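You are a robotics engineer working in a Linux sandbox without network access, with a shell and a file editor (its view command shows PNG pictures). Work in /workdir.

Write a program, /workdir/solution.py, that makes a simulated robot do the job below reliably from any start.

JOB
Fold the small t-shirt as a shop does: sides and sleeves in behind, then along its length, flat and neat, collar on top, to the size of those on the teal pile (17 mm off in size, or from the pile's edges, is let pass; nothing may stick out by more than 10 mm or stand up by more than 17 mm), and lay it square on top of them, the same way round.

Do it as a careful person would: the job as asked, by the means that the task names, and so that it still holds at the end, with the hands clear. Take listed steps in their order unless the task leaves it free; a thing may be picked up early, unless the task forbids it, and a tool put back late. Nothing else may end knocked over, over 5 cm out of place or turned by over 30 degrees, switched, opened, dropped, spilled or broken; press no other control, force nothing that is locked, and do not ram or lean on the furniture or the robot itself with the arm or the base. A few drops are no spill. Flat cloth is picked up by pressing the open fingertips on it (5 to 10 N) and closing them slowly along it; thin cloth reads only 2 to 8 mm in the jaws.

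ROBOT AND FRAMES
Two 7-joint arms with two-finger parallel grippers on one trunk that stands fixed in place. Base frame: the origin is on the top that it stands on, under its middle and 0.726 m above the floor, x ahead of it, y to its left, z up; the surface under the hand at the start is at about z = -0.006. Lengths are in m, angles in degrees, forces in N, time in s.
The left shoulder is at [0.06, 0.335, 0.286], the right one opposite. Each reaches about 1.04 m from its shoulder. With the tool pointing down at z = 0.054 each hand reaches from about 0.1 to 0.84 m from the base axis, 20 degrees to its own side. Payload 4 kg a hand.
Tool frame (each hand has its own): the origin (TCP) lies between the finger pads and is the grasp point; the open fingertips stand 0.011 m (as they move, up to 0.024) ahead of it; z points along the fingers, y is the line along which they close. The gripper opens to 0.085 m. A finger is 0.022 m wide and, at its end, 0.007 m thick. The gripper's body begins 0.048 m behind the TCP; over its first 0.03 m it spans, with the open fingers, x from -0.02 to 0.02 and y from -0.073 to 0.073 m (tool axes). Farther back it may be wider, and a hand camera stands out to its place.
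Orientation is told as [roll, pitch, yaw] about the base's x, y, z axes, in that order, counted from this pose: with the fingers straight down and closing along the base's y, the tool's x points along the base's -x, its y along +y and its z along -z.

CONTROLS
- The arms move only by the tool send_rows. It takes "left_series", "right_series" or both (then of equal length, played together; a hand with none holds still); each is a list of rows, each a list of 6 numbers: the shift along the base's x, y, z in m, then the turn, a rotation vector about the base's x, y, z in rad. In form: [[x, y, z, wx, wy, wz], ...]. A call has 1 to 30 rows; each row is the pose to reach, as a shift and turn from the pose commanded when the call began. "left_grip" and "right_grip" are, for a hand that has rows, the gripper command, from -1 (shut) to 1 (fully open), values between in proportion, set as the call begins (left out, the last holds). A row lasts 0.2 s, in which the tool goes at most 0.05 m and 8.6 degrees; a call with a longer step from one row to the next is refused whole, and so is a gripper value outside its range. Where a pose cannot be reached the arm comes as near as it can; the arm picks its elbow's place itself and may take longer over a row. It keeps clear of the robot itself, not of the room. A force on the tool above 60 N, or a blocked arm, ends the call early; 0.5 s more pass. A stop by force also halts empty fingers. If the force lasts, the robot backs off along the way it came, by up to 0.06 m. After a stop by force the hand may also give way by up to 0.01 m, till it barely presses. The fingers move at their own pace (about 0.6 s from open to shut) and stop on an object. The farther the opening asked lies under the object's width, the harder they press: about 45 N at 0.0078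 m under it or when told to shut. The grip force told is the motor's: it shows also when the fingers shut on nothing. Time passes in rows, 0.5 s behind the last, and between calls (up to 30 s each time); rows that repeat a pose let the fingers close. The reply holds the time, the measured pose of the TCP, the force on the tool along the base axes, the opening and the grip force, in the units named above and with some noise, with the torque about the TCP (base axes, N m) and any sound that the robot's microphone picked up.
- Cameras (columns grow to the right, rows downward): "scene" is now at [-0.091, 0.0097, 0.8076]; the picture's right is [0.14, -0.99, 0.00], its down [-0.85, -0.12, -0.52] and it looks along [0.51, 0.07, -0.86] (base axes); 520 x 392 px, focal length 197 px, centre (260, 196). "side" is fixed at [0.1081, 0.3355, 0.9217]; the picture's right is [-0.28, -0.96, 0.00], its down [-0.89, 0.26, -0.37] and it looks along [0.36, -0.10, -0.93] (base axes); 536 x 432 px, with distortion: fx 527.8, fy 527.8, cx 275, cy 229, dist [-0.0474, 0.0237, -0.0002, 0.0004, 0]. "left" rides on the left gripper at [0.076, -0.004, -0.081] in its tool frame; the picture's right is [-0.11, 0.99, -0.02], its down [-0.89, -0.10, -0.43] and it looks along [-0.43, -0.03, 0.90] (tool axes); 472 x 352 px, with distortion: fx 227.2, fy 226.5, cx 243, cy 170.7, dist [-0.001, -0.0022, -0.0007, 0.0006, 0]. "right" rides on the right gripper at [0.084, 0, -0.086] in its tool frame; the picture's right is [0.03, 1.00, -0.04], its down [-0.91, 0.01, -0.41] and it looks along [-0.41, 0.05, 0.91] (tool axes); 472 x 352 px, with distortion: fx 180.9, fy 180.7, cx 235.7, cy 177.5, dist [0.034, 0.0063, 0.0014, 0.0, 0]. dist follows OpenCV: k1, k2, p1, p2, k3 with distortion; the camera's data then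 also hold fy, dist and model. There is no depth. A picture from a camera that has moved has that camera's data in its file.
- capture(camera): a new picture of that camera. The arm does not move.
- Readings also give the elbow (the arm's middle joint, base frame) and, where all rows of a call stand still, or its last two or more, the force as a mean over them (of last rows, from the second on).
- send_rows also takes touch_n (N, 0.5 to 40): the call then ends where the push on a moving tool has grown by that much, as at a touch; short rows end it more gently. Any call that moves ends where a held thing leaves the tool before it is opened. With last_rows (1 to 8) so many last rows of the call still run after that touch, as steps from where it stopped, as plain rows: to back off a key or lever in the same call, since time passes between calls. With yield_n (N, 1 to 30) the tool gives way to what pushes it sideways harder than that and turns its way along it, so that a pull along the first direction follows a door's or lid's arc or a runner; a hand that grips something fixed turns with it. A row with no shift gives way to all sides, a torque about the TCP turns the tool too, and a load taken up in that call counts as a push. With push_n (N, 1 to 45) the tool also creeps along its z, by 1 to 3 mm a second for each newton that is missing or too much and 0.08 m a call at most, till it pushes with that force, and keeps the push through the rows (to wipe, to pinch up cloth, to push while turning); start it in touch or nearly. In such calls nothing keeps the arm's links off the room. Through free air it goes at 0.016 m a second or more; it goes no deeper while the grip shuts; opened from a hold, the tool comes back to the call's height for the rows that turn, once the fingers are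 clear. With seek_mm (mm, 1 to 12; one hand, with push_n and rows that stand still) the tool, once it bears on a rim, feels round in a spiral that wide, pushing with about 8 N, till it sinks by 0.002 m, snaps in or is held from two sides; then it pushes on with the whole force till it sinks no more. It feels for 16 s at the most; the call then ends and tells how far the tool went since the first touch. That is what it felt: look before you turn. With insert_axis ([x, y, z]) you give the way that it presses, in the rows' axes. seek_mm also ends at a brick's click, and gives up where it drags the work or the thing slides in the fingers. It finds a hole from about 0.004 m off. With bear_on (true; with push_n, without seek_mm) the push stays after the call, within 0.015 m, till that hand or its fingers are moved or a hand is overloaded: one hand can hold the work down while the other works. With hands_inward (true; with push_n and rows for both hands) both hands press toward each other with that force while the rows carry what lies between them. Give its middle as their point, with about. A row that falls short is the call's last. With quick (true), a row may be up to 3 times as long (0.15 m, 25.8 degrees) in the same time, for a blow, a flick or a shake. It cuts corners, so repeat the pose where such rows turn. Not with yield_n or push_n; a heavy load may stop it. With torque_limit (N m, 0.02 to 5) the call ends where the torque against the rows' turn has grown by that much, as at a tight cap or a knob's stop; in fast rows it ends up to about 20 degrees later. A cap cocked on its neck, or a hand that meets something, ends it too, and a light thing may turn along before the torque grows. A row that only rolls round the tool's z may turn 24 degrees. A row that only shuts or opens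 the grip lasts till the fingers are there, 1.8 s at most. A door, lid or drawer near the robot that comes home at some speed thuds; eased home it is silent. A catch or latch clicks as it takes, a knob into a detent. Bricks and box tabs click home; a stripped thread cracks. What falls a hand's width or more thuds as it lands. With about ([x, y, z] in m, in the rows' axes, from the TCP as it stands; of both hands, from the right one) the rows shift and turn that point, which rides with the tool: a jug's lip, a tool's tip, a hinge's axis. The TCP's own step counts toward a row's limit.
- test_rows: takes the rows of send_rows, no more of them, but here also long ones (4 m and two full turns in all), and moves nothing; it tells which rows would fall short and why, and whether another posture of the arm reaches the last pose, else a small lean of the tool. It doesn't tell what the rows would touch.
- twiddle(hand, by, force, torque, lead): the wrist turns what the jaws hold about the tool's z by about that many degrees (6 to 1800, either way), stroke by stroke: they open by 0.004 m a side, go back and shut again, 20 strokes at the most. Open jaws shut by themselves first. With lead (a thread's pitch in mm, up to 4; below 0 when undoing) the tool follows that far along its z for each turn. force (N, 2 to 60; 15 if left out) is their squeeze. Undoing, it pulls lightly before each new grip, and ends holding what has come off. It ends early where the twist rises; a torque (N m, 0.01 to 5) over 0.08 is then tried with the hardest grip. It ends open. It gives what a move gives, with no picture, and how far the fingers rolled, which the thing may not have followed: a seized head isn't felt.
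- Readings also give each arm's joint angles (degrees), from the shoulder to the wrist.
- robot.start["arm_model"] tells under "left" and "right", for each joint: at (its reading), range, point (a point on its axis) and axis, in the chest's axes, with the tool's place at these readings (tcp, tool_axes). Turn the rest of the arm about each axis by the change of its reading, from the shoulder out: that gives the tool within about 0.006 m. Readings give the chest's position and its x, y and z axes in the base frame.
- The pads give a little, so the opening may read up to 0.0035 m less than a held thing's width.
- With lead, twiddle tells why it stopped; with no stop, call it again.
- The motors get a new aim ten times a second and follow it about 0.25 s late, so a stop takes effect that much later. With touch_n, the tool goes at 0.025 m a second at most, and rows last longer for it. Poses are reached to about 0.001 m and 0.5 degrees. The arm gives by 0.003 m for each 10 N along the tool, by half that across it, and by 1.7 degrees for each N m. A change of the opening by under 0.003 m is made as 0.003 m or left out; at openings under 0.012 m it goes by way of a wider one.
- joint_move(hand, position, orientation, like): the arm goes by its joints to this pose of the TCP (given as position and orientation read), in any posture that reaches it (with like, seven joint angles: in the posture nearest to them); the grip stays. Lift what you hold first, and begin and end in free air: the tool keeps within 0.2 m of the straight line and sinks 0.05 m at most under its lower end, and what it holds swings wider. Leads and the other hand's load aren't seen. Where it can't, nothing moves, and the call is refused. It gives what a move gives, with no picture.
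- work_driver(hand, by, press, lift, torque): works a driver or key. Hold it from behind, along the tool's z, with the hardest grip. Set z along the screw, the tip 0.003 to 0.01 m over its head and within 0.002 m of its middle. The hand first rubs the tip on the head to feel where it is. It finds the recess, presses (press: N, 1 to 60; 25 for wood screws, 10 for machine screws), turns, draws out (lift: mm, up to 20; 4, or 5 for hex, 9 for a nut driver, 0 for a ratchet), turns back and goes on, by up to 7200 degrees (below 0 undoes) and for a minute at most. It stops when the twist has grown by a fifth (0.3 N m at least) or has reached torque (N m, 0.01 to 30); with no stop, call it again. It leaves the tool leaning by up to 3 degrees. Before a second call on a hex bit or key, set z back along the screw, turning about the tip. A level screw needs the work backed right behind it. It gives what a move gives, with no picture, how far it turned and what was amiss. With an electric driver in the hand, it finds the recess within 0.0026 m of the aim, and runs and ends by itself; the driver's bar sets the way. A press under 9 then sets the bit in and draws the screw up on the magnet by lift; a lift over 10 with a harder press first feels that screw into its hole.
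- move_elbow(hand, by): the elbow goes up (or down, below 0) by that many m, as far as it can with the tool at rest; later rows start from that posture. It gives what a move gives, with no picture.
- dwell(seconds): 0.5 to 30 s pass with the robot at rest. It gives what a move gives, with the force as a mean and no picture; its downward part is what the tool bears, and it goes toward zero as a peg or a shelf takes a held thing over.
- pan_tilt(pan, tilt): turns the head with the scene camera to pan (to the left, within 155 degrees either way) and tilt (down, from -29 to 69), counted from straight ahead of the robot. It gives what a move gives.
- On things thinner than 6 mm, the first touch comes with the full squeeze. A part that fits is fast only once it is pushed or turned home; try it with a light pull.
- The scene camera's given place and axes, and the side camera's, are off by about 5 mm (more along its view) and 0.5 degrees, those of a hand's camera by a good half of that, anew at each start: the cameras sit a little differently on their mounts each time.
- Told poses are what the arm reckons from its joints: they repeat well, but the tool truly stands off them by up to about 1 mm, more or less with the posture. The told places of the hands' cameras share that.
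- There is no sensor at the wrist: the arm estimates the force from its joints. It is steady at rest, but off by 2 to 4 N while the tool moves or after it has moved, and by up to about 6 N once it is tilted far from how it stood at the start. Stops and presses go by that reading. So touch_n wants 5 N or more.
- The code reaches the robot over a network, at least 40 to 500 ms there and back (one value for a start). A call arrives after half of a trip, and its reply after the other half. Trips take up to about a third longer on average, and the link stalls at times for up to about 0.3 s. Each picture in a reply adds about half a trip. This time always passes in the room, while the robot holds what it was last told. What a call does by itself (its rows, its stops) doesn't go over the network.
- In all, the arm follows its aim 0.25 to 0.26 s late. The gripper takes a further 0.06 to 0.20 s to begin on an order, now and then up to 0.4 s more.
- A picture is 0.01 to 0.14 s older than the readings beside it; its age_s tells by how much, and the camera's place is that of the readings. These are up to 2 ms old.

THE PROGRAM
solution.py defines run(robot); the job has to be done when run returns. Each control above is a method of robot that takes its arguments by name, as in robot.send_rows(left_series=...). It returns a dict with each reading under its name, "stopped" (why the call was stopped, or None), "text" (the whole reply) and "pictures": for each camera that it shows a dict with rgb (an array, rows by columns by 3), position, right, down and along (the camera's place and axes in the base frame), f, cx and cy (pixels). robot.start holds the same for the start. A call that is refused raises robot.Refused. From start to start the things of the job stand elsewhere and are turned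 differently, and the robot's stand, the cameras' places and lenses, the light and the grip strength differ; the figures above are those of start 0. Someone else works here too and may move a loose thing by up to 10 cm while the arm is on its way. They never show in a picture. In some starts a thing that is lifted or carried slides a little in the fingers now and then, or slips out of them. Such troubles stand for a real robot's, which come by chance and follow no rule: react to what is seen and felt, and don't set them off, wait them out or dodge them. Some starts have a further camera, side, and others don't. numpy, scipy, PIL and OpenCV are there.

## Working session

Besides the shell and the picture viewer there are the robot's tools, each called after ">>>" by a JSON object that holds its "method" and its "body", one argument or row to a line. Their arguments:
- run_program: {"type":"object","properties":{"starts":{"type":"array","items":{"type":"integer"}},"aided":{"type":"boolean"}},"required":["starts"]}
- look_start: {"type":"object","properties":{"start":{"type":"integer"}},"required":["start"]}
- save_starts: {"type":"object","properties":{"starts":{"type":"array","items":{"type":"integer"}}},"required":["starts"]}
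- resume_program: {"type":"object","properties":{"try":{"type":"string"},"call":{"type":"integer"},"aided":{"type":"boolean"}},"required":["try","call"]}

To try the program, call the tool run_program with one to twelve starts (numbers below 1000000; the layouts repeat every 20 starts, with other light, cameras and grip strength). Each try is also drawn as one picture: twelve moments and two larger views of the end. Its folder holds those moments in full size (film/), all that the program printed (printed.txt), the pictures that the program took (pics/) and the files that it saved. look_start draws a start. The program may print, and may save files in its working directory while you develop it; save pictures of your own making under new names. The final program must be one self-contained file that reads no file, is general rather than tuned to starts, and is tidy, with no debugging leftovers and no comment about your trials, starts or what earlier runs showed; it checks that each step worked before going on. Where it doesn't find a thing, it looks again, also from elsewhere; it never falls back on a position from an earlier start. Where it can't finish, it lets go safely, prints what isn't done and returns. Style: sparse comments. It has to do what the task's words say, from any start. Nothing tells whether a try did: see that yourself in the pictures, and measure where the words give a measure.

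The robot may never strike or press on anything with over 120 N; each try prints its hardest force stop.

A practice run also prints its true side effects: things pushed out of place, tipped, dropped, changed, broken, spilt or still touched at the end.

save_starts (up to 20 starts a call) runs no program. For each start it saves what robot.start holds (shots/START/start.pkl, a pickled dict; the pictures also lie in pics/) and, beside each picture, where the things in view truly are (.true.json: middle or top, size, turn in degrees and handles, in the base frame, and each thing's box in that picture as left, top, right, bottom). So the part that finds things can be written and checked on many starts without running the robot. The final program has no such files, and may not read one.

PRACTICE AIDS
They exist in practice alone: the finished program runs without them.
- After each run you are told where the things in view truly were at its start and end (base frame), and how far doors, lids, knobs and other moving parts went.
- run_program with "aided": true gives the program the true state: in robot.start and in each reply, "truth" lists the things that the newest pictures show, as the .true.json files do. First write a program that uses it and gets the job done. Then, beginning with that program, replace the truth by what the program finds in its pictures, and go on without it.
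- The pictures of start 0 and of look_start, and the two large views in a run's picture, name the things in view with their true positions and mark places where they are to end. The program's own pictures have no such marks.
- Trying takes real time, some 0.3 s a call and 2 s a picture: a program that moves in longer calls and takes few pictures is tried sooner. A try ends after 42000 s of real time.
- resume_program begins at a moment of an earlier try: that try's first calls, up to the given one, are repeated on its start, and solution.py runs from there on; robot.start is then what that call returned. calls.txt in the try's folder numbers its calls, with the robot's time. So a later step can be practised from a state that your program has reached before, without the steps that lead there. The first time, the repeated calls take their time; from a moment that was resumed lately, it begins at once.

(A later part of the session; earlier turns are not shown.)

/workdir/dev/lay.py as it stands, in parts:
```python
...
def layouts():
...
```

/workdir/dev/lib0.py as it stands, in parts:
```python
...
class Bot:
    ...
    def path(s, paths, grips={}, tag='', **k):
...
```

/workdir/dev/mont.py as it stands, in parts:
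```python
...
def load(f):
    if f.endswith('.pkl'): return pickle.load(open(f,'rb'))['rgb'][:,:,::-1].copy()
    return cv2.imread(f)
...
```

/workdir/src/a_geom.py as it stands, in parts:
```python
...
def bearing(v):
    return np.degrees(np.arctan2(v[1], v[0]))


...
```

```bash
cd /workdir && ls; ls dev; cat dev/ev.py; cat dev/all.sh; ls runs | tail -8; ls runs/014_start3
```

```text
a.png
b.png
build.sh
dev
m0.png
m1.png
m2.png
m3.png
pics
runs
shots
solution.py
src
src_onehand
start0
vis.py
all.sh
e1.py
e2.py
e3.py
e4.py
ev.py
fake.py
gp.py
kin.py
lay.py
lib0.py
lib1.py
lib2.py
lib3.py
libv.py
mont.py
pk.py
stages.py
tm.py
tp.py
tv.py
tw.py
um.py
ws.py
import pickle,glob,sys,re
exec(open('/workdir/src/a_geom.py').read()+open('/workdir/src/b_vision.py').read())
from scipy.ndimage import median_filter
np.set_printoptions(precision=0,suppress=True,linewidth=220)
RES=.0014
def grid(f,ur,z,vr=.12,res=RES):
    u,v=np.meshgrid(np.arange(ur[1],ur[0],-res),np.arange(vr,-vr,-res),indexing='ij'); return f.at(u[...,None],v[...,None],z),u,v
def warp(view,P,im=None):
    uv=view.pixels(P).astype(np.float32); return cv2.remap(view.picture['rgb'] if im is None else im,uv[...,0],uv[...,1],cv2.INTER_LINEAR)
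def sweep(views,f,ur):
    gs=[]
    for v in views:
        g=np.log(v.picture['rgb'].astype(np.float32).sum(2)+30); g=cv2.GaussianBlur(g,(0,0),.7)-cv2.GaussianBlur(g,(0,0),3); gs.append(np.tanh(g/.04))
    zs=np.arange(-.01,.065,.001); C=[]
    for z in zs:
        P=grid(f,ur,z)[0]; w=[warp(v,P,g) for v,g in zip(views,gs)]; C.append(cv2.GaussianBlur(np.var(w,0)/1,(0,0),3.5)/(cv2.GaussianBlur(np.mean(np.square(w),0),(0,0),3.5)+1e-3))
    return median_filter(zs[np.argmin(C,0)],7),np.min(C,0)
mm=lambda x:np.round(np.array(x)*1e3).astype(int).tolist()
cols=[]
for d in sorted(sum([glob.glob(f'/workdir/runs/{r}_start*') for r in sys.argv[1].split(',')],[]),key=lambda x:int(x.split('start')[1])):
    J=pickle.load(open(d+'/job.pk','rb')); log=open(d+'/log.txt').read(); S=[pickle.load(open(f,'rb')) for f in sorted(glob.glob(d+'/c[0-9]*.pkl'))]
    print('==',d.split('start')[1],log.split('\n')[0][4:],'T',re.findall(r't=(\d+)',log)[-1],'pinches',sum('pinch/unmoved' in s[3] for s in S))
    for l in log.split('\n'):
        if l.startswith('NOTE'): print('   ',l.replace('approached as far as the arm can','')[:230])
    if 'shirt' not in J: continue
    F=lambda t:Frame(t[1],t[2]); sh=F(J['shirt']); V=lambda s:View(s[0],J['correction']); col=[]
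    def last(tag): 
        c=[s for s in S if tag in s[3]]; return c[0 if 'turn' in tag else -1] if c else None
    tz=[]
    for tag,ur,z in (('fold_length/survey',(-.03,.48),.008),('turn_about/find_bundle',(.19,.48),.014)):
        s=last(tag); P=grid(sh,ur,z)[0]; col.append(warp(V(s),P) if s else np.zeros(P.shape,np.uint8))
        if s and s[2]: tz+=[t['top_z']-J['mat'] for t in s[2] if t['name']=='small t-shirt']
    ur=(-.045,.26); pile=F(J['pile']); P,u,v=grid(pile,ur,.014)
    if 'Traceback' not in log:
        vs=[V(s) for s in S[-3:]]; im=warp(vs[0],P); H,c=sweep(vs,pile,ur)
        pp=V(last('find_pile')).patch_at(pile.at(.1,0,-.005)); a,b=pile.of(pp.edge[::10]) if pp and 'HOOK' not in log.split('\n')[0] else (np.array([0,.22]),np.array([-.09,.09]))
        hm=cv2.applyColorMap(np.clip(H/.05*255,0,255).astype(np.uint8),cv2.COLORMAP_TURBO)[...,::-1].copy()
        fp=vs[0].patch_at(pile.at(.1,0,.012)); fa,fb=pile.of(fp.outline)
        m=cv2.fillPoly(np.zeros(H.shape,np.uint8),[np.c_[(.12-fb)/RES,(ur[1]-fa)/RES].astype(np.int32)],1); hm[m==0]=0; inner=(cv2.erode(m,square(11))>0)&(c<.4)
        for x in(im,hm): x[np.clip(((ur[1]-a)/RES).round().astype(int),0,len(im)-1),np.clip(((.12-b)/RES).round().astype(int),0,im.shape[1]-1)]=(255,0,0) if x is im else 255
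        col+=[im,hm]; duck=fp.print_place()
        print('   pile',mm([J['width'],J['length'],pile.origin[2]-J['mat']]),'bundle',mm(J['bundle'][1:]),'tops',mm(tz),'over f/c/l/r',mm([a.min()-fa.min(),fa.max()-a.max(),fb.max()-b.max(),b.min()-fb.min()]),'duck',None if duck is None else mm(pile.of(duck)),'H50/98',mm(np.percentile(H[inner],[50,98])))
        for t in (S[-1][2] or []):
            if t['name']=='small t-shirt':
                C=np.array(pile.of(np.array(t['corners']))).T; C=C[np.argsort((C[:,0]>.1)*2+(C[:,1]<0))]
                print('   true c',mm(pile.of(np.array(t['centre']))),'corners',mm(C),'neck',mm(pile.of(np.array(t['neck']))),'hem',mm(np.array(pile.of(np.array(t['own_corners'][:2]))).T),'top/mean',mm([t['top_z']-pile.origin[2],t['centre'][2]-pile.origin[2]]),'pile c',[mm(pile.of(np.array(q['centre']))) for q in S[-1][2] if q['name']=='folded t-shirt'][:1])
    else: col+=[np.zeros(P.shape,np.uint8)]*2; print('   ',log.strip().split('\n')[-1])
    col=np.vstack(col); cv2.putText(col,d.split('start')[1],(3,18),0,.6,(255,255,0),2); cols.append(col)
cv2.imwrite('/workdir/a.png',np.hstack(cols)[:,:,::-1])
cd /workdir; for s in ${@:-0 1 2 3 4 6 7 8 9 10 11 12 13 14 15 16 17 18 19}; do echo $s; done | OMP_NUM_THREADS=1 xargs -P2 -n3 python3 dev/fake.py | sort -n | cut -c1-330
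013_start7
013_start9
014_start10
014_start13
014_start18
014_start3
014_start4
014_start9
c002.pkl
c004.pkl
c010.pkl
c012.pkl
c014.pkl
c016.pkl
c019.pkl
c028.pkl
c030.pkl
c039.pkl
c041.pkl
c050.pkl
c052.pkl
c061.pkl
c063.pkl
c065.pkl
c068.pkl
c075.pkl
c077.pkl
c082.pkl
c084.pkl
c086.pkl
calls.txt
film
film.png
job.pk
log.txt
pics
printed.txt
solution.py
start.pk
```

```bash
cd /workdir && python3 dev/ev.py 014; cat runs/014_start4/log.txt | cut -c1-260 | grep -n -i note
```

```text
== 3 {} T 179 pinches 5
   pile [179, 219, 30] bundle [172, 213] tops [23, 38] over f/c/l/r [6, 14, 11, -5] duck [98, 9] H50/98 [32, 45]
   true c [102, 4] corners [[6, 81], [7, -74], [209, 95], [213, -76]] neck [217, 14] hem [[201, 47], [189, -23]] top/mean [40, 17] pile c [[106, -3]]
== 4 {'HEM_HALF': -0.02} T 210 pinches 5
    NOTE 47 fold_length/trace ['left hand out of reach, : row 6 (row 6: the arm would meet the other arm; short by 0.005 m and 0.0 degrees)']
   pile [179, 218, 29] bundle [158, 296] tops [47, 45] over f/c/l/r [50, 60, 5, 68] duck [45, -29] H50/98 [30, 54]
   true c [112, -48] corners [[11, 101], [-37, -28], [214, -177], [296, -65]] neck [62, 78] hem [[214, -112], [296, -65]] top/mean [51, 10] pile c [[109, -3]]
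== 9 {'HEM_HALF': -0.02} T 184 pinches 5
   pile [179, 218, 29] bundle [158, 223] tops [40, 43] over f/c/l/r [6, 17, -6, 3] duck [100, -6] H50/98 [34, 43]
   true c [104, -6] corners [[14, 71], [7, -72], [228, 59], [216, -93]] neck [222, -13] hem [[191, 8], [194, -28]] top/mean [40, 20] pile c [[109, -3]]
== 10 {} T 188 pinches 5
   pile [179, 218, 28] bundle [167, 221] tops [25, 38] over f/c/l/r [7, 19, 11, -1] duck [99, 9] H50/98 [32, 38]
   true c [106, 2] corners [[9, 83], [5, -76], [217, 96], [215, -91]] neck [225, 8] hem [[200, 38], [195, -30]] top/mean [37, 18] pile c [[109, -4]]
== 13 {} T 188 pinches 5
   pile [180, 219, 26] bundle [176, 217] tops [26, 39] over f/c/l/r [8, 13, 9, -4] duck [99, 3] H50/98 [33, 47]
   true c [101, 2] corners [[10, 88], [9, -80], [208, 96], [213, -81]] neck [216, 7] hem [[195, 29], [189, -39]] top/mean [46, 22] pile c [[107, -3]]
== 18 {'HEM_HALF': -0.02} T 172 pinches 5
   pile [178, 217, 33] bundle [164, 222] tops [39, 36] over f/c/l/r [4, 15, -5, -4] duck [103, -6] H50/98 [33, 46]
   true c [104, -1] corners [[5, 72], [6, -74], [211, 74], [231, -71]] neck [219, -15] hem [[189, 21], [197, -15]] top/mean [42, 17] pile c [[108, -3]]
73:NOTE 47 fold_length/trace ['left hand out of reach, approached as far as the arm can: row 6 (row 6: the arm would meet the other arm; short by 0.005 m and 0.0 degrees)']
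```

View /workdir/a.png

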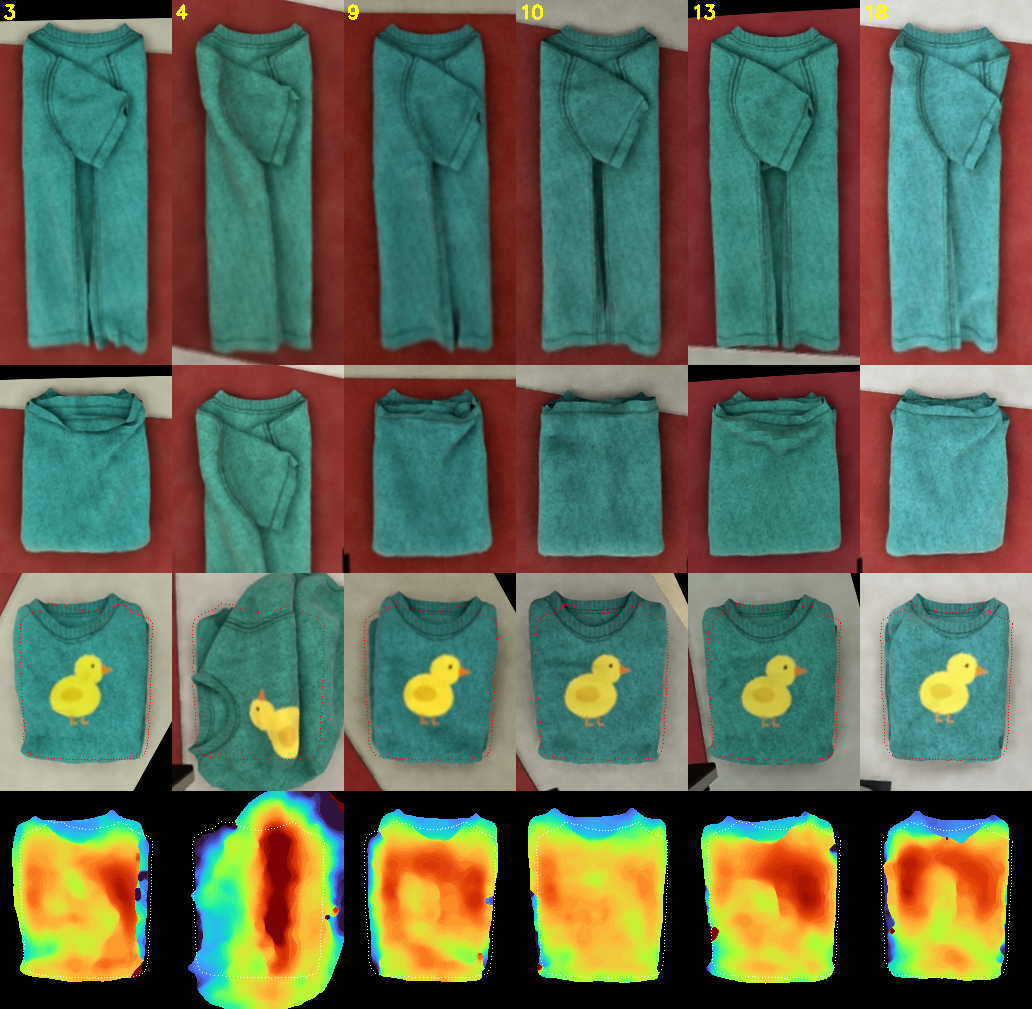

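```bash
cd /workdir && cat dev/fake.py; cat runs/014_start3/printed.txt; python3 - <<'E'
import pickle,glob
S=pickle.load(open(sorted(glob.glob('/workdir/runs/014_start3/c0*.pkl'))[-1],'rb'))
for t in S[2]: print(t)
E
```

```text
import sys, os, pickle, json, glob, time, numpy as np, cv2
from scipy.spatial.transform import Rotation as Rot
sys.path.insert(0,'/workdir'); import solution as S; import kin
HALF=[(0,.1665),(.26,.165),(.25,.203),(.335,.258),(.346,.2525),(.41,.14),(.44,.065),(.45,.054),(.434,.02)]
CUT=[(0,.085),(.428,.09),(.44,.065),(.45,.054),(.434,.02)]
def poly(l,r): return np.array(l+[(u,-v) for u,v in r[::-1]])
BUN=[(.22,.088)]+CUT[1:]
SHAPES=[poly(HALF,HALF),poly(HALF,CUT),poly(CUT,CUT),poly(BUN,BUN),(poly(BUN,BUN)-[.33,0])@S.turn(S.UP,-165)[:2,:2]+[.24,0],None]
class Fake:
    class Refused(Exception): pass
    def __init__(s, n):
        s.start = pickle.load(open(f'/workdir/shots/{n%20}/start.pkl','rb'))
        T=s.start['truth'] = sum([json.load(open(f))['things'] for f in glob.glob(f'/workdir/shots/{n%20}/pics/*.true.json')],[])
        s.st = dict(s.start); s.stage=0; s.zm=[t for t in T if t['name']=='dark red mat'][0]['foot_top_z'][1]
        C=np.array([t for t in T if t['name']=='small t-shirt'][0]['own_corners']); s.sh=S.Frame(np.r_[(C[0]+C[1])[:2]/2,s.zm+.007],np.cross(C[1]-C[0],S.UP))
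        pl=[t for t in T if t['name']=='folded t-shirt']
        if pl: C=np.array(pl[0]['corners']); hi=C[np.argsort(-C[:,2])[:2]].mean(0); lo=C[np.argsort(C[:,2])[:2]].mean(0)
        else: lo=np.array([.25,-.45,0]); hi=lo+[1,0,0]
        s.pile=S.Frame(np.r_[lo[:2],s.zm+.03],hi-lo)
        p=s.start['pictures']['right']; R=s.R('right'); s.cam={k:R.T@np.array(p[k]) for k in('right','down','along')}; s.cp=R.T@(np.array(p['position'])-s.st['right_position'])
        s.arm={h:kin.Arm(s.start['arm_model'][h],s.start[h+'_joint angles']) for h in S.SIDE}; s.note=''
        s.dark=p['rgb'].max(2)<30; s.dark[:190]=0
    def R(s,h): return Rot.from_euler('xyz',s.st[h+'_orientation'],degrees=True).as_matrix()@S.TOOL_DOWN
    def pan_tilt(s,**k): return dict(s.st)
    def joint_move(s,hand,position,orientation,like):
        s.st[hand+'_position']=list(np.round(position,4).tolist()); s.st[hand+'_orientation']=np.round(orientation,1).tolist(); a=s.arm[hand]; q=a.q; a.q=np.radians(like); a.go(np.array(position),s.R(hand),100)
        s.st[hand+'_joint angles']=np.degrees(a.q).tolist(); s.st['clock']+=1+np.degrees(abs(q-a.q).max())/18; s.st['text']='clock'; return dict(s.st)
    def dwell(s,**k): return dict(s.st)
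    def capture(s, camera):
        s.st['clock'] += 0.4; p=dict(s.start['pictures'][camera])
        if camera=='right':
            R=s.R('right'); p.update({k:R@v for k,v in s.cam.items()},position=R@s.cp+s.st['right_position'])
        im=np.full_like(p['rgb'],140); p['rgb']=im; v=S.View(p)
        def draw(f,P,c):
            P=P[(f.at(P[:,:1],P[:,1:])-v.place)@v.axes[:,2]>.03]
            if len(P)>2: cv2.fillPoly(im,[np.clip(v.pixels(f.at(P[:,:1],P[:,1:]))*16,-1e6,1e6).astype(np.int32)],c,cv2.LINE_AA,4)
        def dens(P): return np.vstack([np.linspace(a,b,12) for a,b in zip(P,np.roll(P,-1,0))])
        if SHAPES[min(s.stage,5)] is not None: draw(s.sh,dens(SHAPES[s.stage]),(40,130,125))
        draw(s.pile,dens(SHAPES[3]-[.225,0])*[.96,1],(40,130,125)); a=np.linspace(0,6.28,20); draw(s.pile,np.c_[.08+.04*np.cos(a),.035*np.sin(a)],(230,200,50))
        if camera=='right': im[s.dark]=10
        return dict(pictures={camera:p},text='',stopped=None,truth=s.st['truth'])
    def send_rows(s, **k):
        was=any(s.st[h+'_grasp_force']>3 for h in S.SIDE)
        hs=[h for h in S.SIDE if h+'_series' in k]; worst={h:0 for h in hs}; g=1; jump=0; low=1
        for i in range(len(k[hs[0]+'_series'])):
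            for h in hs:
                r=np.array(k[h+'_series'][i]); q=s.arm[h].q; worst[h]=max(worst[h],s.arm[h].go(s.st[h+'_position']+r[:3],kin.rod(r[3:])@s.R(h))); jump=max(jump,abs(q-s.arm[h].q).max()); low=min(low,s.arm[h].balls()[-1,2]-.033)
            g=min(g,kin.gap(*s.arm.values()))
        s.st['text']=' '.join(['%s short %.0f'%(h[0].upper(),e*1e3) for h,e in worst.items() if e>.003]+['GAP %.0f'%(g*1e3)]*int(g<.02)+['JUMP %.0f'%np.degrees(jump)]*int(jump>.5)+['CAM %.0f'%(low*1e3)]*int(low<.035)) or 'clock'
        for h in ('left','right'):
            if h+'_series' not in k: continue
            R = np.array([[0]*6]+k[h+'_series']); assert 2 <= len(R) <= 31
            assert np.linalg.norm(np.diff(R[:,:3],axis=0),axis=1).max() <= 0.05, R
            r = Rot.from_rotvec(R[:,3:]); assert np.degrees((r[1:]*r[:-1].inv()).magnitude()).max() <= 8.6, R
            s.st[h+'_position'] = np.round(np.array(s.st[h+'_position'])+R[-1,:3],4).tolist(); s.st[h+'_contact_force']=[0,0,0]
            if 'touch_n' in k: s.st[h+'_position'][2]=s.zm+.024; s.st[h+'_contact_force']=[0,0,9]
            s.st[h+'_orientation'] = np.round((r[-1]*Rot.from_euler('xyz',s.st[h+'_orientation'],degrees=True)).as_euler('xyz',degrees=True),1).tolist()
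            if h+'_grip' in k: g=k[h+'_grip']; s.st[h+'_grip_width']=round(max(.003,(g+1)*.0425),4); s.st[h+'_grasp_force']=40 if g==-1 else 0
            s.st[h+'_joint angles']=np.degrees(s.arm[h].q).tolist()
        if was and not any(s.st[h+'_grasp_force']>3 for h in S.SIDE): s.stage+=1
        s.st['clock'] += 0.2*len(R)+0.6; s.st['stopped']='touch' if 'touch_n' in k else None
        return dict(s.st)
for n in map(int,sys.argv[1:]):
    os.makedirs(f'/tmp/start{n}',exist_ok=True); os.chdir(f'/tmp/start{n}'); os.system('rm -f log.txt *.pkl')
    t=time.time(); f=Fake(n); S.run(f); print(n,round(f.st['clock']),f.stage,[l[5:].strip().replace('/trace','').replace('/travel','') for l in open('log.txt') if l.startswith('NOTE')])
{'name': 'small t-shirt', 'centre': [0.468, -0.461, 0.043], 'corners': [[0.515, -0.329, 0.036], [0.347, -0.443, 0.042], [0.426, -0.576, 0.05], [0.605, -0.474, 0.037]], 'top_z': 0.066, 'own_corners': [[0.533, -0.374, 0.036], [0.557, -0.441, 0.036], [0.474, -0.392, 0.045], [0.525, -0.497, 0.055]], 'lies_open': 0.26, 'neck': [0.563, -0.394, 0.034]}
{'name': 'folded t-shirt', 'centre': [0.476, -0.465, 0.02], 'corners': [[0.507, -0.34, 0.026], [0.343, -0.463, 0.016], [0.413, -0.583, 0.02], [0.6, -0.503, 0.028]], 'top_z': 0.032}
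{'name': 'folded t-shirt', 'centre': [0.486, -0.466, 0.001], 'corners': [[0.523, -0.344, 0.009], [0.354, -0.457, 0.0], [0.417, -0.581, 0.003], [0.607, -0.509, 0.008]], 'top_z': 0.011}
{'name': 'easter banner', 'centre': [0.479, 0.365, 0.065], 'size': [0.06, 0.013, 0.137], 'yaw': -94.0, 'tilt': 4, 'foot_top_z': [-0.006, 0.135]}
{'name': 'plaster lamb', 'centre': [0.316, 0.375, 0.032], 'size': [0.12, 0.056, 0.08], 'yaw': -180.0, 'tilt': 0, 'foot_top_z': [-0.008, 0.072]}
{'name': 'banner block', 'centre': [0.481, 0.392, 0.004], 'size': [0.06, 0.05, 0.024], 'yaw': -94.0, 'tilt': 0, 'foot_top_z': [-0.008, 0.016]}
{'name': 'dark red mat', 'centre': [0.394, 0.004, -0.006], 'size': [0.6, 0.52, 0.004], 'yaw': -87.0, 'tilt': 0, 'foot_top_z': [-0.008, -0.004]}
{'name': 'checked napkin', 'centre': [0.626, 0.483, 0.003], 'corners': [[0.526, 0.597, -0.008], [0.537, 0.382, -0.008], [0.721, 0.357, -0.008], [0.706, 0.592, -0.008]], 'top_z': 0.037, 'own_corners': [[0.526, 0.597, -0.008], [0.537, 0.382, -0.008], [0.721, 0.357, -0.008], [0.706, 0.592, -0.008]], 'lies_open': 0.48}
{'name': 'square basket', 'centre': [0.376, 0.578, 0.007], 'size': [0.22, 0.22, 0.03], 'yaw': -91.0, 'tilt': 0, 'foot_top_z': [-0.008, 0.022]}
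```

```bash
cd /workdir && time sh dev/all.sh; cat dev/kin.py; cat dev/lay.py | head -20; python3 dev/lay.py
```

```text
0 177 5 ["80 stack/look_down/look ['JUMP 32']"]
1 178 5 ["82 stack/look_down/look ['JUMP 33']"]
2 182 5 ["30 fold_side/pinch ['GAP 9']", "32 fold_side/pinch ['GAP 6']", "33 fold_side/pinch ['GAP 9']", "34 fold_side/pinch ['GAP 13']", "35 fold_side/pinch ['GAP 16']", "36 fold_side ['GAP 17']", "41 fold_length/pinch ['GAP 1']", "43 fold_length/pinch ['GAP 0']", "44 fold_length/pinch ['GAP -2']", "45 fold_length/pinch ['GAP -
3 176 5 []
4 175 5 []
6 189 5 ["64 stack ['R short 215']", "80 stack/look_down/look ['JUMP 29']"]
7 177 5 []
8 173 5 []
9 175 5 []
10 177 5 ["18 fold_side/pinch ['GAP 12']", "20 fold_side/pinch ['GAP 16']", "24 fold_side ['GAP 17']", "26 fold_side/let_go ['GAP 7']"]
11 179 5 ["40 fold_length/survey/look ['GAP 8']"]
12 173 5 ["37 fold_length/survey/look ['GAP 11']"]
13 176 5 ["78 stack/let_go ['GAP 7']"]
14 177 5 ["80 stack/look_down/look ['JUMP 31']"]
15 183 5 []
16 175 5 ["73 stack ['JUMP 76']"]
17 179 5 ["40 fold_length/survey/look ['GAP 18']"]
18 175 5 []
19 177 5 []
import numpy as np, cv2
def rod(v): return cv2.Rodrigues(np.asarray(v,float))[0]
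class Arm:
    def __init__(s,m,q):
        s.at=np.radians(m['at']); s.lim=np.radians(m['range']); s.P=np.array(m['point'])+[0,0,.2857]; s.A=np.array(m['axis']); s.tcp=np.array(m['tcp'])+[0,0,.2857]; s.T=np.array(m['tool_axes']).T; s.q=np.radians(q)
    def fk(s,q=None):
        q=s.q if q is None else q; R=np.eye(3); t=np.zeros(3); P=[];A=[]
        for p,a,d in zip(s.P,s.A,q-s.at):
            P.append(R@p+t); A.append(R@a); Q=rod(a*d); t=t+R@(p-Q@p); R=R@Q
        return R@s.tcp+t,R@s.T,np.array(P),np.array(A)
    def go(s,p,T,n=25):
        for _ in range(n):
            x,R,P,A=s.fk(); e=np.r_[p-x,.3*cv2.Rodrigues(T@R.T)[0][:,0]]
            if np.linalg.norm(e)<2e-4: break
            J=np.vstack([np.cross(A,x-P).T,.3*A.T]); e2=e*min(1,.02/np.linalg.norm(e))
            for k in range(2):
                dq=J.T@np.linalg.solve(J@J.T+2e-4*np.eye(6),e2); bad=((s.q+dq<s.lim[:,0])|(s.q+dq>s.lim[:,1]))
                if not bad.any(): break
                J=J*~bad
            s.q=np.clip(s.q+dq,*s.lim.T)
        return np.linalg.norm(e)
    def balls(s):
        x,R,P,A=s.fk(); z=R[:,2]; B=[]
        for a,b,r,n in((P[0]-[0,0,.15],P[1],.05,5),(P[1],P[3],.05,9),(P[3],P[5],.047,8),(P[5],x-.09*z,.042,8),(x-.06*z,x+.015*z,.016,4)):
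            B+=[np.r_[c,r] for c in np.linspace(a,b,n)]
        B.append(np.r_[x-.1*z+.085*R[:,0],.033]); return np.array(B)
def gap(a,b):
    A,B=a.balls(),b.balls(); return (np.linalg.norm(A[:,None,:3]-B[None,:,:3],axis=2)-A[:,None,3]-B[None,:,3]).min()
import pickle,glob,sys,re,json
exec(open('/workdir/src/a_geom.py').read())
def layouts():
    out={}
    for s in range(20):
        T=sum([json.load(open(f))['things'] for f in glob.glob(f'/workdir/shots/{s}/pics/*.true.json')],[])
        C=np.array([t for t in T if t['name']=='small t-shirt'][0]['own_corners']); sh=Frame(np.r_[(C[0]+C[1])[:2]/2,0],np.cross(C[1]-C[0],UP))
        mat=[t for t in T if t['name']=='dark red mat'][0]
        js=[f for f in glob.glob('/workdir/runs/*/job.pk') if int(re.search(r'start(\d+)',f).group(1))%20==s and 'pile' in pickle.load(open(f,'rb'))]
        pl=[t for t in T if t['name']=='folded t-shirt']
        if js: p=Frame(*pickle.load(open(sorted(js)[0],'rb'))['pile'][1:]) if '013_' not in sorted(js)[0] else None
        else: p=None
        if p is None and pl:
            C=np.array(pl[0]['corners']); hi=C[np.argsort(-C[:,2])[:2]].mean(0); lo=C[np.argsort(C[:,2])[:2]].mean(0); u=unit((hi-lo)*[1,1,0]); u*=np.sign(u[0]); p=Frame(np.r_[pl[0]['centre'][:2],.03]-.108*u,u)
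        out[s]=sh,p,mat
    return out
if __name__=='__main__':
  SH=np.array([.06,.335,.286])
  for s,(sh,p,mat) in layouts().items():
    if p is None: print(s,'?'); continue
0 yaw 14 [ 0.4  -0.35] [(np.float64(0.74), (0, 42)), (np.float64(0.72), (0, 15)), (np.float64(0.73), (0, 0))]
1 yaw -4 [ 0.28 -0.42] [(np.float64(0.78), (0, 45)), (np.float64(0.75), (0, 21)), (np.float64(0.73), (0, 0))]
2 yaw -30 [ 0.46 -0.34] [(np.float64(0.86), (0, 39)), (np.float64(0.78), (0, 18)), (np.float64(0.71), (0, 0))]
3 yaw 30 [ 0.48 -0.46] [(np.float64(0.84), (29, 9)), (np.float64(0.85), (25, 0)), (np.float64(0.88), (23, -6))]
4 yaw -6 [ 0.4  -0.41] [(np.float64(0.84), (0, 54)), (np.float64(0.79), (0, 30)), (np.float64(0.76), (0, 6))]
5 ?
6 yaw -3 [ 0.32 -0.52] [(np.float64(0.88), (26, 45)), (np.float64(0.85), (18, 33)), (np.float64(0.84), (13, 24))]
7 yaw 27 [ 0.4  -0.47] [(np.float64(0.82), (25, 3)), (np.float64(0.83), (21, 0)), (np.float64(0.86), (19, -12))]
8 yaw -16 [ 0.49 -0.42] [(np.float64(0.92), (0, 63)), (np.float64(0.85), (0, 39)), (np.float64(0.8), (0, 15))]
9 yaw -25 [ 0.43 -0.48] [(np.float64(0.96), (0, 72)), (np.float64(0.88), (0, 42)), (np.float64(0.82), (0, 21))]
10 yaw -26 [ 0.48 -0.54] [(np.float64(1.04), (59, 60)), (np.float64(0.96), (0, 75)), (np.float64(0.89), (0, 39))]
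11 yaw -1 [ 0.43 -0.34] [(np.float64(0.79), (0, 36)), (np.float64(0.74), (0, 12)), (np.float64(0.71), (0, 0))]
12 yaw -12 [ 0.48 -0.44] [(np.float64(0.92), (0, 72)), (np.float64(0.86), (0, 45)), (np.float64(0.81), (0, 21))]
13 yaw -12 [ 0.32 -0.41] [(np.float64(0.81), (0, 42)), (np.float64(0.76), (0, 21)), (np.float64(0.73), (0, 0))]
14 yaw 11 [ 0.52 -0.29] [(np.float64(0.78), (0, 39)), (np.float64(0.74), (0, 15)), (np.float64(0.72), (0, 0))]
15 yaw 62 [ 0.51 -0.4 ] [(np.float64(0.75), (4, -30)), (np.float64(0.81), (5, -30)), (np.float64(0.89), (12, -30))]
16 yaw -62 [ 0.5  -0.44] [(np.float64(1.02), (0, 69)), (np.float64(0.93), (0, 42)), (np.float64(0.84), (0, 18))]
17 yaw -59 [ 0.39 -0.48] [(np.float64(0.99), (0, 60)), (np.float64(0.9), (0, 36)), (np.float64(0.81), (0, 15))]
18 yaw 3 [ 0.29 -0.47] [(np.float64(0.81), (14, 48)), (np.float64(0.79), (10, 27)), (np.float64(0.79), (7, 12))]
19 yaw 19 [ 0.31 -0.42] [(np.float64(0.74), (11, 21)), (np.float64(0.74), (7, 0)), (np.float64(0.77), (4, -9))]
{'name': 'dark red mat', 'centre': [0.446, 0.03, 0.001], 'size': [0.6, 0.52, 0.004], 'yaw': -94.0, 'tilt': 0, 'foot_top_z': [-0.001, 0.003], 'box': [74, 24, 514, 437]}
real	1m12.795s
user	2m0.742s
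sys	0m10.743s
```

```bash
cd /workdir && sed -e 's/ F=.* w=/ w=/' /tmp/start2/log.txt | grep -v SNAP | awk 'NR>=18 && NR<=100' | cut -c1-190; ls -d runs/*_start2 runs/*_start22 2>/dev/null; cat dev/gp.py
```

```text
[21] t=55.2 fold_side/pinch/trace l p=[0.2367, -0.0361, 0.0284] o=[12.0, 0.0, 8.4] w=0.038 g=0 q=[33, 60, -58, 101, 54, 67, 59] 
[21] t=55.2 fold_side/pinch/trace r p=[0.5663, -0.0719, 0.028] o=[-12.0, 0.0, -171.6] w=0.034 g=0 q=[7, 54, -24, 83, 11, 43, -21] 
[22] t=56.2 fold_side/pinch l p=[0.2359, -0.0306, 0.0272] o=[12.0, 0.0, 8.4] w=0.0267 g=0 q=[33, 60, -58, 102, 54, 66, 58] 
[22] t=56.2 fold_side/pinch r p=[0.5656, -0.0671, 0.027] o=[-12.0, 0.0, -171.6] w=0.024 g=0 q=[8, 54, -24, 83, 11, 43, -21] 
[23] t=57.2 fold_side/pinch l p=[0.2351, -0.0251, 0.026] o=[12.0, 0.0, 8.4] w=0.0153 g=0 q=[32, 60, -58, 103, 55, 66, 58] 
[23] t=57.2 fold_side/pinch r p=[0.5649, -0.0623, 0.026] o=[-12.0, 0.0, -171.6] w=0.014 g=0 q=[8, 54, -24, 82, 11, 43, -22] 
[24] t=58.2 fold_side/pinch l p=[0.2343, -0.0196, 0.0248] o=[12.0, 0.0, 8.4] w=0.003 g=40 q=[32, 60, -58, 104, 55, 65, 57] 
[24] t=58.2 fold_side/pinch r p=[0.5642, -0.0575, 0.025] o=[-12.0, 0.0, -171.6] w=0.003 g=40 q=[9, 54, -24, 82, 11, 43, -22] 
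[25] t=61.4 fold_side/trace l p=[0.2145, 0.1162, 0.037] o=[-2.3, 0.9, 8.4] w=0.003 g=40 q=[11, 45, -59, 140, 76, 37, 40] 
[25] t=61.4 fold_side/trace r p=[0.5214, 0.207, 0.0426] o=[7.2, 8.0, -170.0] w=0.003 g=40 q=[51, 71, -10, 33, 21, 76, -50] 
[26] t=62.4 fold_side/let_go/grip l p=[0.2145, 0.1162, 0.037] o=[-2.3, 0.9, 8.4] w=0.02 g=0 q=[11, 45, -59, 140, 76, 37, 40] 
[26] t=62.4 fold_side/let_go/grip r p=[0.5214, 0.207, 0.0426] o=[7.2, 8.0, -170.0] w=0.02 g=0 q=[51, 71, -10, 33, 21, 76, -50] 
[27] t=64.2 fold_side/let_go/trace l p=[0.2094, 0.1508, 0.117] o=[-2.3, 0.9, 8.4] w=0.02 g=0 q=[-11, 35, -82, 139, 50, 45, 63] 
[27] t=64.2 fold_side/let_go/trace r p=[0.5147, 0.2394, 0.1224] o=[2.8, 12.5, -169.6] w=0.02 g=0 q=[53, 65, -11, 33, 21, 76, -51] 
[28] t=70.8 fold_side/survey/look/travel/trace l p=[0.42, 0.5272, 0.264] o=[0.0, 0.0, -130.0] w=0.085 g=0 q=[-60, 22, -43, 94, 16, 70, -37] 
[28] t=70.8 fold_side/survey/look/travel/trace r p=[0.5143, 0.1843, 0.2847] o=[-6.1, 7.1, -171.9] w=0.085 g=0 q=[44, 51, -17, 33, 14, 88, -45] 
NOTE 30 fold_side/pinch/travel/trace ['GAP 9']
[30] t=76.8 fold_side/pinch/travel/trace l p=[0.4947, 0.4199, 0.0795] o=[12.0, 0.0, -171.6] w=0.034 g=0 q=[-50, 47, -48, 102, 29, 47, -17] 
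[30] t=76.8 fold_side/pinch/travel/trace r p=[0.1951, 0.2887, 0.0797] o=[-6.3, 15.5, 5.0] w=0.038 g=0 q=[61, 73, -48, 35, 32, 91, 100] 
NOTE 32 fold_side/pinch/trace ['GAP 6']
[32] t=79.2 fold_side/pinch/trace l p=[0.4947, 0.4199, 0.028] o=[12.0, 0.0, -171.6] w=0.034 g=0 q=[-47, 52, -43, 104, 33, 40, -19] 
[32] t=79.2 fold_side/pinch/trace r p=[0.1951, 0.2887, 0.0282] o=[-6.3, 15.5, 5.0] w=0.038 g=0 q=[61, 77, -48, 37, 33, 86, 100] 
NOTE 33 fold_side/pinch ['GAP 9']
[33] t=80.2 fold_side/pinch l p=[0.4954, 0.4151, 0.027] o=[12.0, 0.0, -171.6] w=0.024 g=0 q=[-46, 52, -43, 104, 34, 40, -20] 
[33] t=80.2 fold_side/pinch r p=[0.1959, 0.2831, 0.0276] o=[-6.3, 15.5, 5.0] w=0.0267 g=0 q=[60, 76, -48, 40, 33, 85, 100] 
NOTE 34 fold_side/pinch ['GAP 13']
[34] t=81.2 fold_side/pinch l p=[0.4961, 0.4103, 0.026] o=[12.0, 0.0, -171.6] w=0.014 g=0 q=[-46, 52, -43, 105, 34, 39, -21] 
[34] t=81.2 fold_side/pinch r p=[0.1967, 0.2775, 0.027] o=[-6.3, 15.5, 5.0] w=0.0153 g=0 q=[59, 75, -48, 42, 33, 84, 99] 
NOTE 35 fold_side/pinch ['GAP 16']
[35] t=82.2 fold_side/pinch l p=[0.4968, 0.4055, 0.025] o=[12.0, 0.0, -171.6] w=0.003 g=40 q=[-45, 52, -43, 105, 34, 39, -21] 
[35] t=82.2 fold_side/pinch r p=[0.1975, 0.2719, 0.0269] o=[-6.3, 15.5, 5.0] w=0.003 g=40 q=[58, 75, -48, 44, 33, 83, 99] 
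NOTE 36 fold_side/trace ['GAP 17']
[36] t=85.4 fold_side/trace l p=[0.5366, 0.1376, 0.0422] o=[-15.0, 0.0, -171.6] w=0.003 g=40 q=[13, 55, -31, 81, 40, 66, -64] 
[36] t=85.4 fold_side/trace r p=[0.211, 0.1368, 0.0369] o=[4.0, 0.0, 8.4] w=0.003 g=40 q=[45, 51, -43, 100, 47, 44, 78] 
[37] t=86.4 fold_side/let_go/grip l p=[0.5366, 0.1376, 0.0422] o=[-15.0, 0.0, -171.6] w=0.02 g=0 q=[13, 55, -31, 81, 40, 66, -64] 
[37] t=86.4 fold_side/let_go/grip r p=[0.211, 0.1368, 0.0369] o=[4.0, 0.0, 8.4] w=0.02 g=0 q=[45, 51, -43, 100, 47, 44, 78] 
[38] t=88.2 fold_side/let_go/trace l p=[0.5417, 0.103, 0.1222] o=[-15.0, 0.0, -171.6] w=0.02 g=0 q=[16, 51, -33, 72, 36, 78, -61] 
[38] t=88.2 fold_side/let_go/trace r p=[0.2161, 0.1022, 0.1169] o=[4.0, 0.0, 8.4] w=0.02 g=0 q=[37, 42, -51, 102, 40, 51, 84] 
[39] t=93.8 fold_length/survey/look/travel/trace l p=[0.42, 0.5124, 0.264] o=[0.0, 0.0, -130.0] w=0.085 g=0 q=[-50, 18, -31, 96, 10, 69, -33] 
[39] t=93.8 fold_length/survey/look/travel/trace r p=[0.5169, 0.17, 0.2848] o=[-5.0, 6.0, -171.8] w=0.085 g=0 q=[45, 50, -8, 33, 7, 89, -41] 
NOTE 41 fold_length/pinch/travel/trace ['GAP 1']
[41] t=97.0 fold_length/pinch/travel/trace l p=[0.1939, 0.1811, 0.0807] o=[-4.6, 12.8, -100.8] w=0.036 g=0 q=[29, 27, -35, 137, 32, 39, -171] 
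[41] t=97.0 fold_length/pinch/travel/trace r p=[0.2085, 0.0612, 0.0795] o=[-10.0, -2.9, 118.4] w=0.036 g=0 q=[81, 29, 11, 120, -2, 22, -131] 
NOTE 43 fold_length/pinch/trace ['GAP 0']
[43] t=99.4 fold_length/pinch/trace l p=[0.1939, 0.1811, 0.0292] o=[-4.6, 12.8, -100.8] w=0.036 g=0 q=[43, 34, -18, 140, 37, 25, -175] 
[43] t=99.4 fold_length/pinch/trace r p=[0.2085, 0.0612, 0.028] o=[-10.0, -2.9, 118.4] w=0.036 g=0 q=[80, 37, 9, 122, -3, 13, -131] 
NOTE 44 fold_length/pinch ['GAP -2']
[44] t=100.4 fold_length/pinch l p=[0.1991, 0.18, 0.0288] o=[-4.6, 12.8, -100.8] w=0.0253 g=0 q=[42, 34, -18, 139, 37, 25, -174] 
[44] t=100.4 fold_length/pinch r p=[0.2131, 0.0637, 0.0271] o=[-10.0, -2.9, 118.4] w=0.0253 g=0 q=[79, 37, 9, 121, -3, 13, -131] 
NOTE 45 fold_length/pinch ['GAP -5']
[45] t=101.4 fold_length/pinch l p=[0.2043, 0.1789, 0.0284] o=[-4.6, 12.8, -100.8] w=0.0147 g=0 q=[41, 34, -18, 139, 37, 26, -173] 
[45] t=101.4 fold_length/pinch r p=[0.2177, 0.0662, 0.0263] o=[-10.0, -2.9, 118.4] w=0.0147 g=0 q=[78, 37, 9, 120, -3, 13, -130] 
NOTE 46 fold_length/pinch ['GAP -8']
[46] t=102.4 fold_length/pinch l p=[0.2095, 0.1778, 0.028] o=[-4.6, 12.8, -100.8] w=0.003 g=40 q=[40, 35, -18, 138, 37, 26, -172] 
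[46] t=102.4 fold_length/pinch r p=[0.2223, 0.0687, 0.0263] o=[-10.0, -2.9, 118.4] w=0.003 g=40 q=[77, 37, 9, 120, -3, 14, -130] 
NOTE 47 fold_length/trace ['GAP 13']
[47] t=107.2 fold_length/trace l p=[0.6064, 0.2448, 0.0435] o=[-20.0, -2.9, -71.6] w=0.003 g=40 q=[-8, 65, -28, 57, 14, 79, -122] 
[47] t=107.2 fold_length/trace r p=[0.618, 0.124, 0.0442] o=[6.9, -12.9, 86.0] w=0.003 g=40 q=[34, 71, 6, 33, -21, 75, -120] 
[48] t=108.2 fold_length/let_go/grip l p=[0.6064, 0.2448, 0.0435] o=[-20.0, -2.9, -71.6] w=0.024 g=0 q=[-8, 65, -28, 57, 14, 79, -122] 
[48] t=108.2 fold_length/let_go/grip r p=[0.618, 0.124, 0.0442] o=[6.9, -12.9, 86.0] w=0.024 g=0 q=[34, 71, 6, 33, -21, 75, -120] 
[49] t=110.0 fold_length/let_go/trace l p=[0.6361, 0.2492, 0.1235] o=[-20.0, -2.9, -71.6] w=0.024 g=0 q=[-6, 64, -28, 42, 13, 94, -120] 
[49] t=110.0 fold_length/let_go/trace r p=[0.6454, 0.1269, 0.1239] o=[1.8, -16.9, 85.7] w=0.024 g=0 q=[33, 65, 6, 33, -21, 75, -121] 
[50] t=113.6 turn_about/find_bundle/look/travel/trace l p=[0.42, 0.5123, 0.264] o=[0.0, 0.0, -130.0] w=0.085 g=0 q=[-63, 23, -51, 95, 19, 71, -42] 
[50] t=113.6 turn_about/find_bundle/look/travel/trace r p=[0.5367, 0.1737, 0.2089] o=[-3.2, 4.0, -171.7] w=0.085 g=0 q=[46, 57, -3, 33, 2, 85, -39] 
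[52] t=117.2 turn_about/pinch/travel/trace r p=[0.4217, 0.1577, 0.0811] o=[-12.0, 0.0, 98.5] w=0.05 g=0 q=[70, 49, 22, 79, -10, 46, -131] 
[54] t=119.6 turn_about/pinch/trace r p=[0.4217, 0.1577, 0.0296] o=[-12.0, -0.0, 98.5] w=0.05 g=0 q=[69, 53, 21, 81, -11, 40, -131] 
[55] t=120.6 turn_about/pinch r p=[0.4291, 0.1588, 0.028] o=[-12.0, 0.0, 98.5] w=0.0347 g=0 q=[68, 54, 20, 80, -11, 41, -131] 
[56] t=121.6 turn_about/pinch r p=[0.4365, 0.1599, 0.0277] o=[-12.0, 0.0, 98.5] w=0.0193 g=0 q=[68, 54, 20, 79, -11, 41, -130] 
[57] t=122.6 turn_about/pinch r p=[0.4439, 0.161, 0.0277] o=[-12.0, 0.0, 98.5] w=0.003 g=40 q=[67, 55, 20, 77, -11, 42, -130] 
[58] t=129.4 turn_about/trace r p=[0.5338, 0.116, 0.0365] o=[-11.9, 0.1, -82.0] w=0.003 g=40 q=[30, 77, -49, 32, 39, 89, 45] 
[59] t=130.4 turn_about/let_go/grip r p=[0.5338, 0.116, 0.0365] o=[-11.9, 0.1, -82.0] w=0.03 g=0 q=[30, 77, -49, 32, 39, 89, 45] 
[60] t=132.2 turn_about/let_go/trace r p=[0.5615, 0.1184, 0.1168] o=[-6.5, 3.6, -82.6] w=0.03 g=0 q=[29, 71, -50, 32, 39, 90, 45] 
[61] t=135.4 turn_about/find_bundle/look/travel/trace l p=[0.42, 0.44, 0.264] o=[0.0, 0.0, -130.0] w=0.085 g=0 q=[-57, 19, -53, 100, 16, 69, -50] 
[61] t=135.4 turn_about/find_bundle/look/travel/trace r p=[0.4398, 0.1029, 0.207] o=[0.0, 0.0, -171.6] w=0.085 g=0 q=[32, 45, -35, 65, 25, 77, -56] 
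[63] t=139.2 stack/find_pile/look_down/look/travel/trace r p=[0.4471, -0.2735, 0.2127] o=[-0.0, 13.2, 90.0] w=0.085 g=0 q=[12, 20, -8, 102, 17, 63, -118] 
[65] t=142.2 stack/travel/trace r p=[0.5274, 0.0789, 0.2315] o=[10.0, -12.0, 83.5] w=0.085 g=0 q=[27, 48, -16, 52, -4, 81, -133] 
[66] t=145.0 stack/spread_elbows/settle l p=[0.42, 0.44, 0.264] o=[0.0, 0.0, -130.0] w=0.085 g=0 q=[-33, 13, -20, 101, 5, 67, -38] 
[67] t=149.8 stack/pinch/travel/trace l p=[0.5431, 0.2164, 0.0818] o=[10.0, 17.0, 83.5] w=0.046 g=0 q=[-24, 59, -54, 82, 29, 66, 68] 
[67] t=149.8 stack/pinch/travel/trace r p=[0.5274, 0.0789, 0.0815] o=[10.0, -12.0, 83.5] w=0.046 g=0 q=[26, 55, -16, 64, -3, 61, -129] 
[69] t=152.2 stack/pinch/trace l p=[0.5431, 0.2164, 0.0303] o=[10.0, 17.0, 83.5] w=0.046 g=0 q=[-23, 64, -51, 83, 32, 60, 68] 
[69] t=152.2 stack/pinch/trace r p=[0.5274, 0.0789, 0.03] o=[10.0, -12.0, 83.5] w=0.046 g=0 q=[26, 59, -15, 66, -3, 55, -128] 
[70] t=153.2 stack/pinch l p=[0.5363, 0.2172, 0.0298] o=[10.0, 17.0, 83.5] w=0.032 g=0 q=[-23, 63, -51, 85, 32, 59, 68] 
[70] t=153.2 stack/pinch r p=[0.5206, 0.0797, 0.0294] o=[10.0, -12.0, 83.5] w=0.032 g=0 q=[27, 59, -15, 68, -3, 54, -128] 
runs/005_start2
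runs/006_start2
runs/007_start2
import sys,re,glob,pickle,numpy as np; sys.path.insert(0,'/workdir/dev'); import kin
names=['base']*5+['upper']*9+['fore']*8+['hand']*8+['fing']*4+['cam']
for d in sorted(sum([glob.glob(p) for p in sys.argv[1:]],[])):
    st=pickle.load(open(d+'/start.pk','rb')); A={h[0]:kin.Arm(st['arm_model'][h],st[h+'_joint angles']) for h in('left','right')}; G={}
    for l in open(d+'/log.txt'):
        m=re.match(r'\[(\d+)\] t=\S+ (\S+) (\w) .* q=(\[.*?\])',l)
        if m:
            A[m.group(3)].q=np.radians(eval(m.group(4))); a,b=A['l'].balls(),A['r'].balls(); D=np.linalg.norm(a[:,None,:3]-b[None,:,:3],axis=2)-a[:,None,3]-b[None,:,3]; i,j=np.unravel_index(D.argmin(),D.shape)
            G[m.group(1)]=(round(D.min()*1e3),m.group(1),m.group(2)[:17],names[i],names[j])
    print(d.split('/')[-1],sorted(G.values())[0],[l.split()[1] for l in open(d+'/log.txt') if 'would meet' in l])
```

```bash
cd /workdir && grep -E 'fold_length|fold_side' runs/007_start2/log.txt | sed -e 's/ F=.* w=/ w=/' | cut -c1-200 | tail -48 | awk 'NR<=8 || NR>=20'; grep NOTE runs/00[567]_start2/log.txt | cut -c1-250;  python3 dev/gp.py 'runs/013_*' 'runs/014_*'; python3 - <<'E'
import sys; sys.path.insert(0,'/workdir/dev')
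from lay import *
for s,(sh,p,mat) in layouts().items(): print(s,np.round(sh.origin[:2],3),round(bearing(sh.u)), end=' | ')
E
```

```text
runs/006_start2/log.txt:NOTE 18 ['right hand out of reach, approached as far as the arm can: row 7 (row 7: the arm would meet the other arm; short by 0.008 m and 4.0 degrees)', 'stops so far: 1', 'stopped in row 7 (left hand): the arm was blocked (ar
runs/007_start2/log.txt:NOTE 15 ['left hand out of reach, approached as far as the arm can: row 11 (row 11: the arm would meet the other arm; short by 0.008 m and 1.0 degrees)']
013_start13 (57, '18', 'fold_side/pinch/t', 'fore', 'upper') []
013_start16 (19, '18', 'fold_side/pinch/t', 'fore', 'upper') []
013_start17 (44, '48', 'fold_length/pinch', 'hand', 'hand') []
013_start18 (39, '69', 'stack/trace', 'hand', 'hand') []
013_start3 (38, '18', 'fold_side/pinch/t', 'fore', 'upper') []
013_start6 (9, '26', 'fold_side/pinch/l', 'fore', 'upper') []
013_start7 (34, '19', 'fold_side/pinch/t', 'fore', 'upper') []
013_start9 (20, '19', 'fold_side/pinch/t', 'fore', 'upper') []
014_start10 (-9, '27', 'fold_side/let_go/', 'fore', 'upper') []
014_start13 (17, '79', 'stack/let_go/trac', 'cam', 'base') []
014_start18 (20, '46', 'fold_length/trace', 'hand', 'hand') []
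014_start3 (34, '18', 'fold_side/pinch/t', 'fore', 'upper') []
014_start4 (17, '43', 'fold_length/pinch', 'hand', 'hand') ['47']
014_start9 (11, '67', 'stack/pinch/trave', 'cam', 'hand') []
0 [0.209 0.041] 16 | 1 [0.163 0.032] 0 | 2 [0.194 0.124] 8 | 3 [ 0.248 -0.039] 7 | 4 [ 0.189 -0.021] 7 | 5 [0.193 0.048] 3 | 6 [ 0.202 -0.107] 2 | 7 [ 0.216 -0.024] 10 | 8 [0.201 0.006] 5 | 9 [ 0.211 -0.057] 8 | 10 [ 0.247 -0.149] 14 | 11 [0.234 0.091] -3 | 12 [0.245 0.002] 0 | 13 [0.22  0.005] 2 | 14 [0.182 0.049] 12 | 15 [0.199 0.02 ] 9 | 16 [ 0.24  -0.062] 8 | 17 [0.18  0.001] -5 | 18 [ 0.189 -0.016] -1 | 19 [ 0.225 -0.011] 2 | 
```

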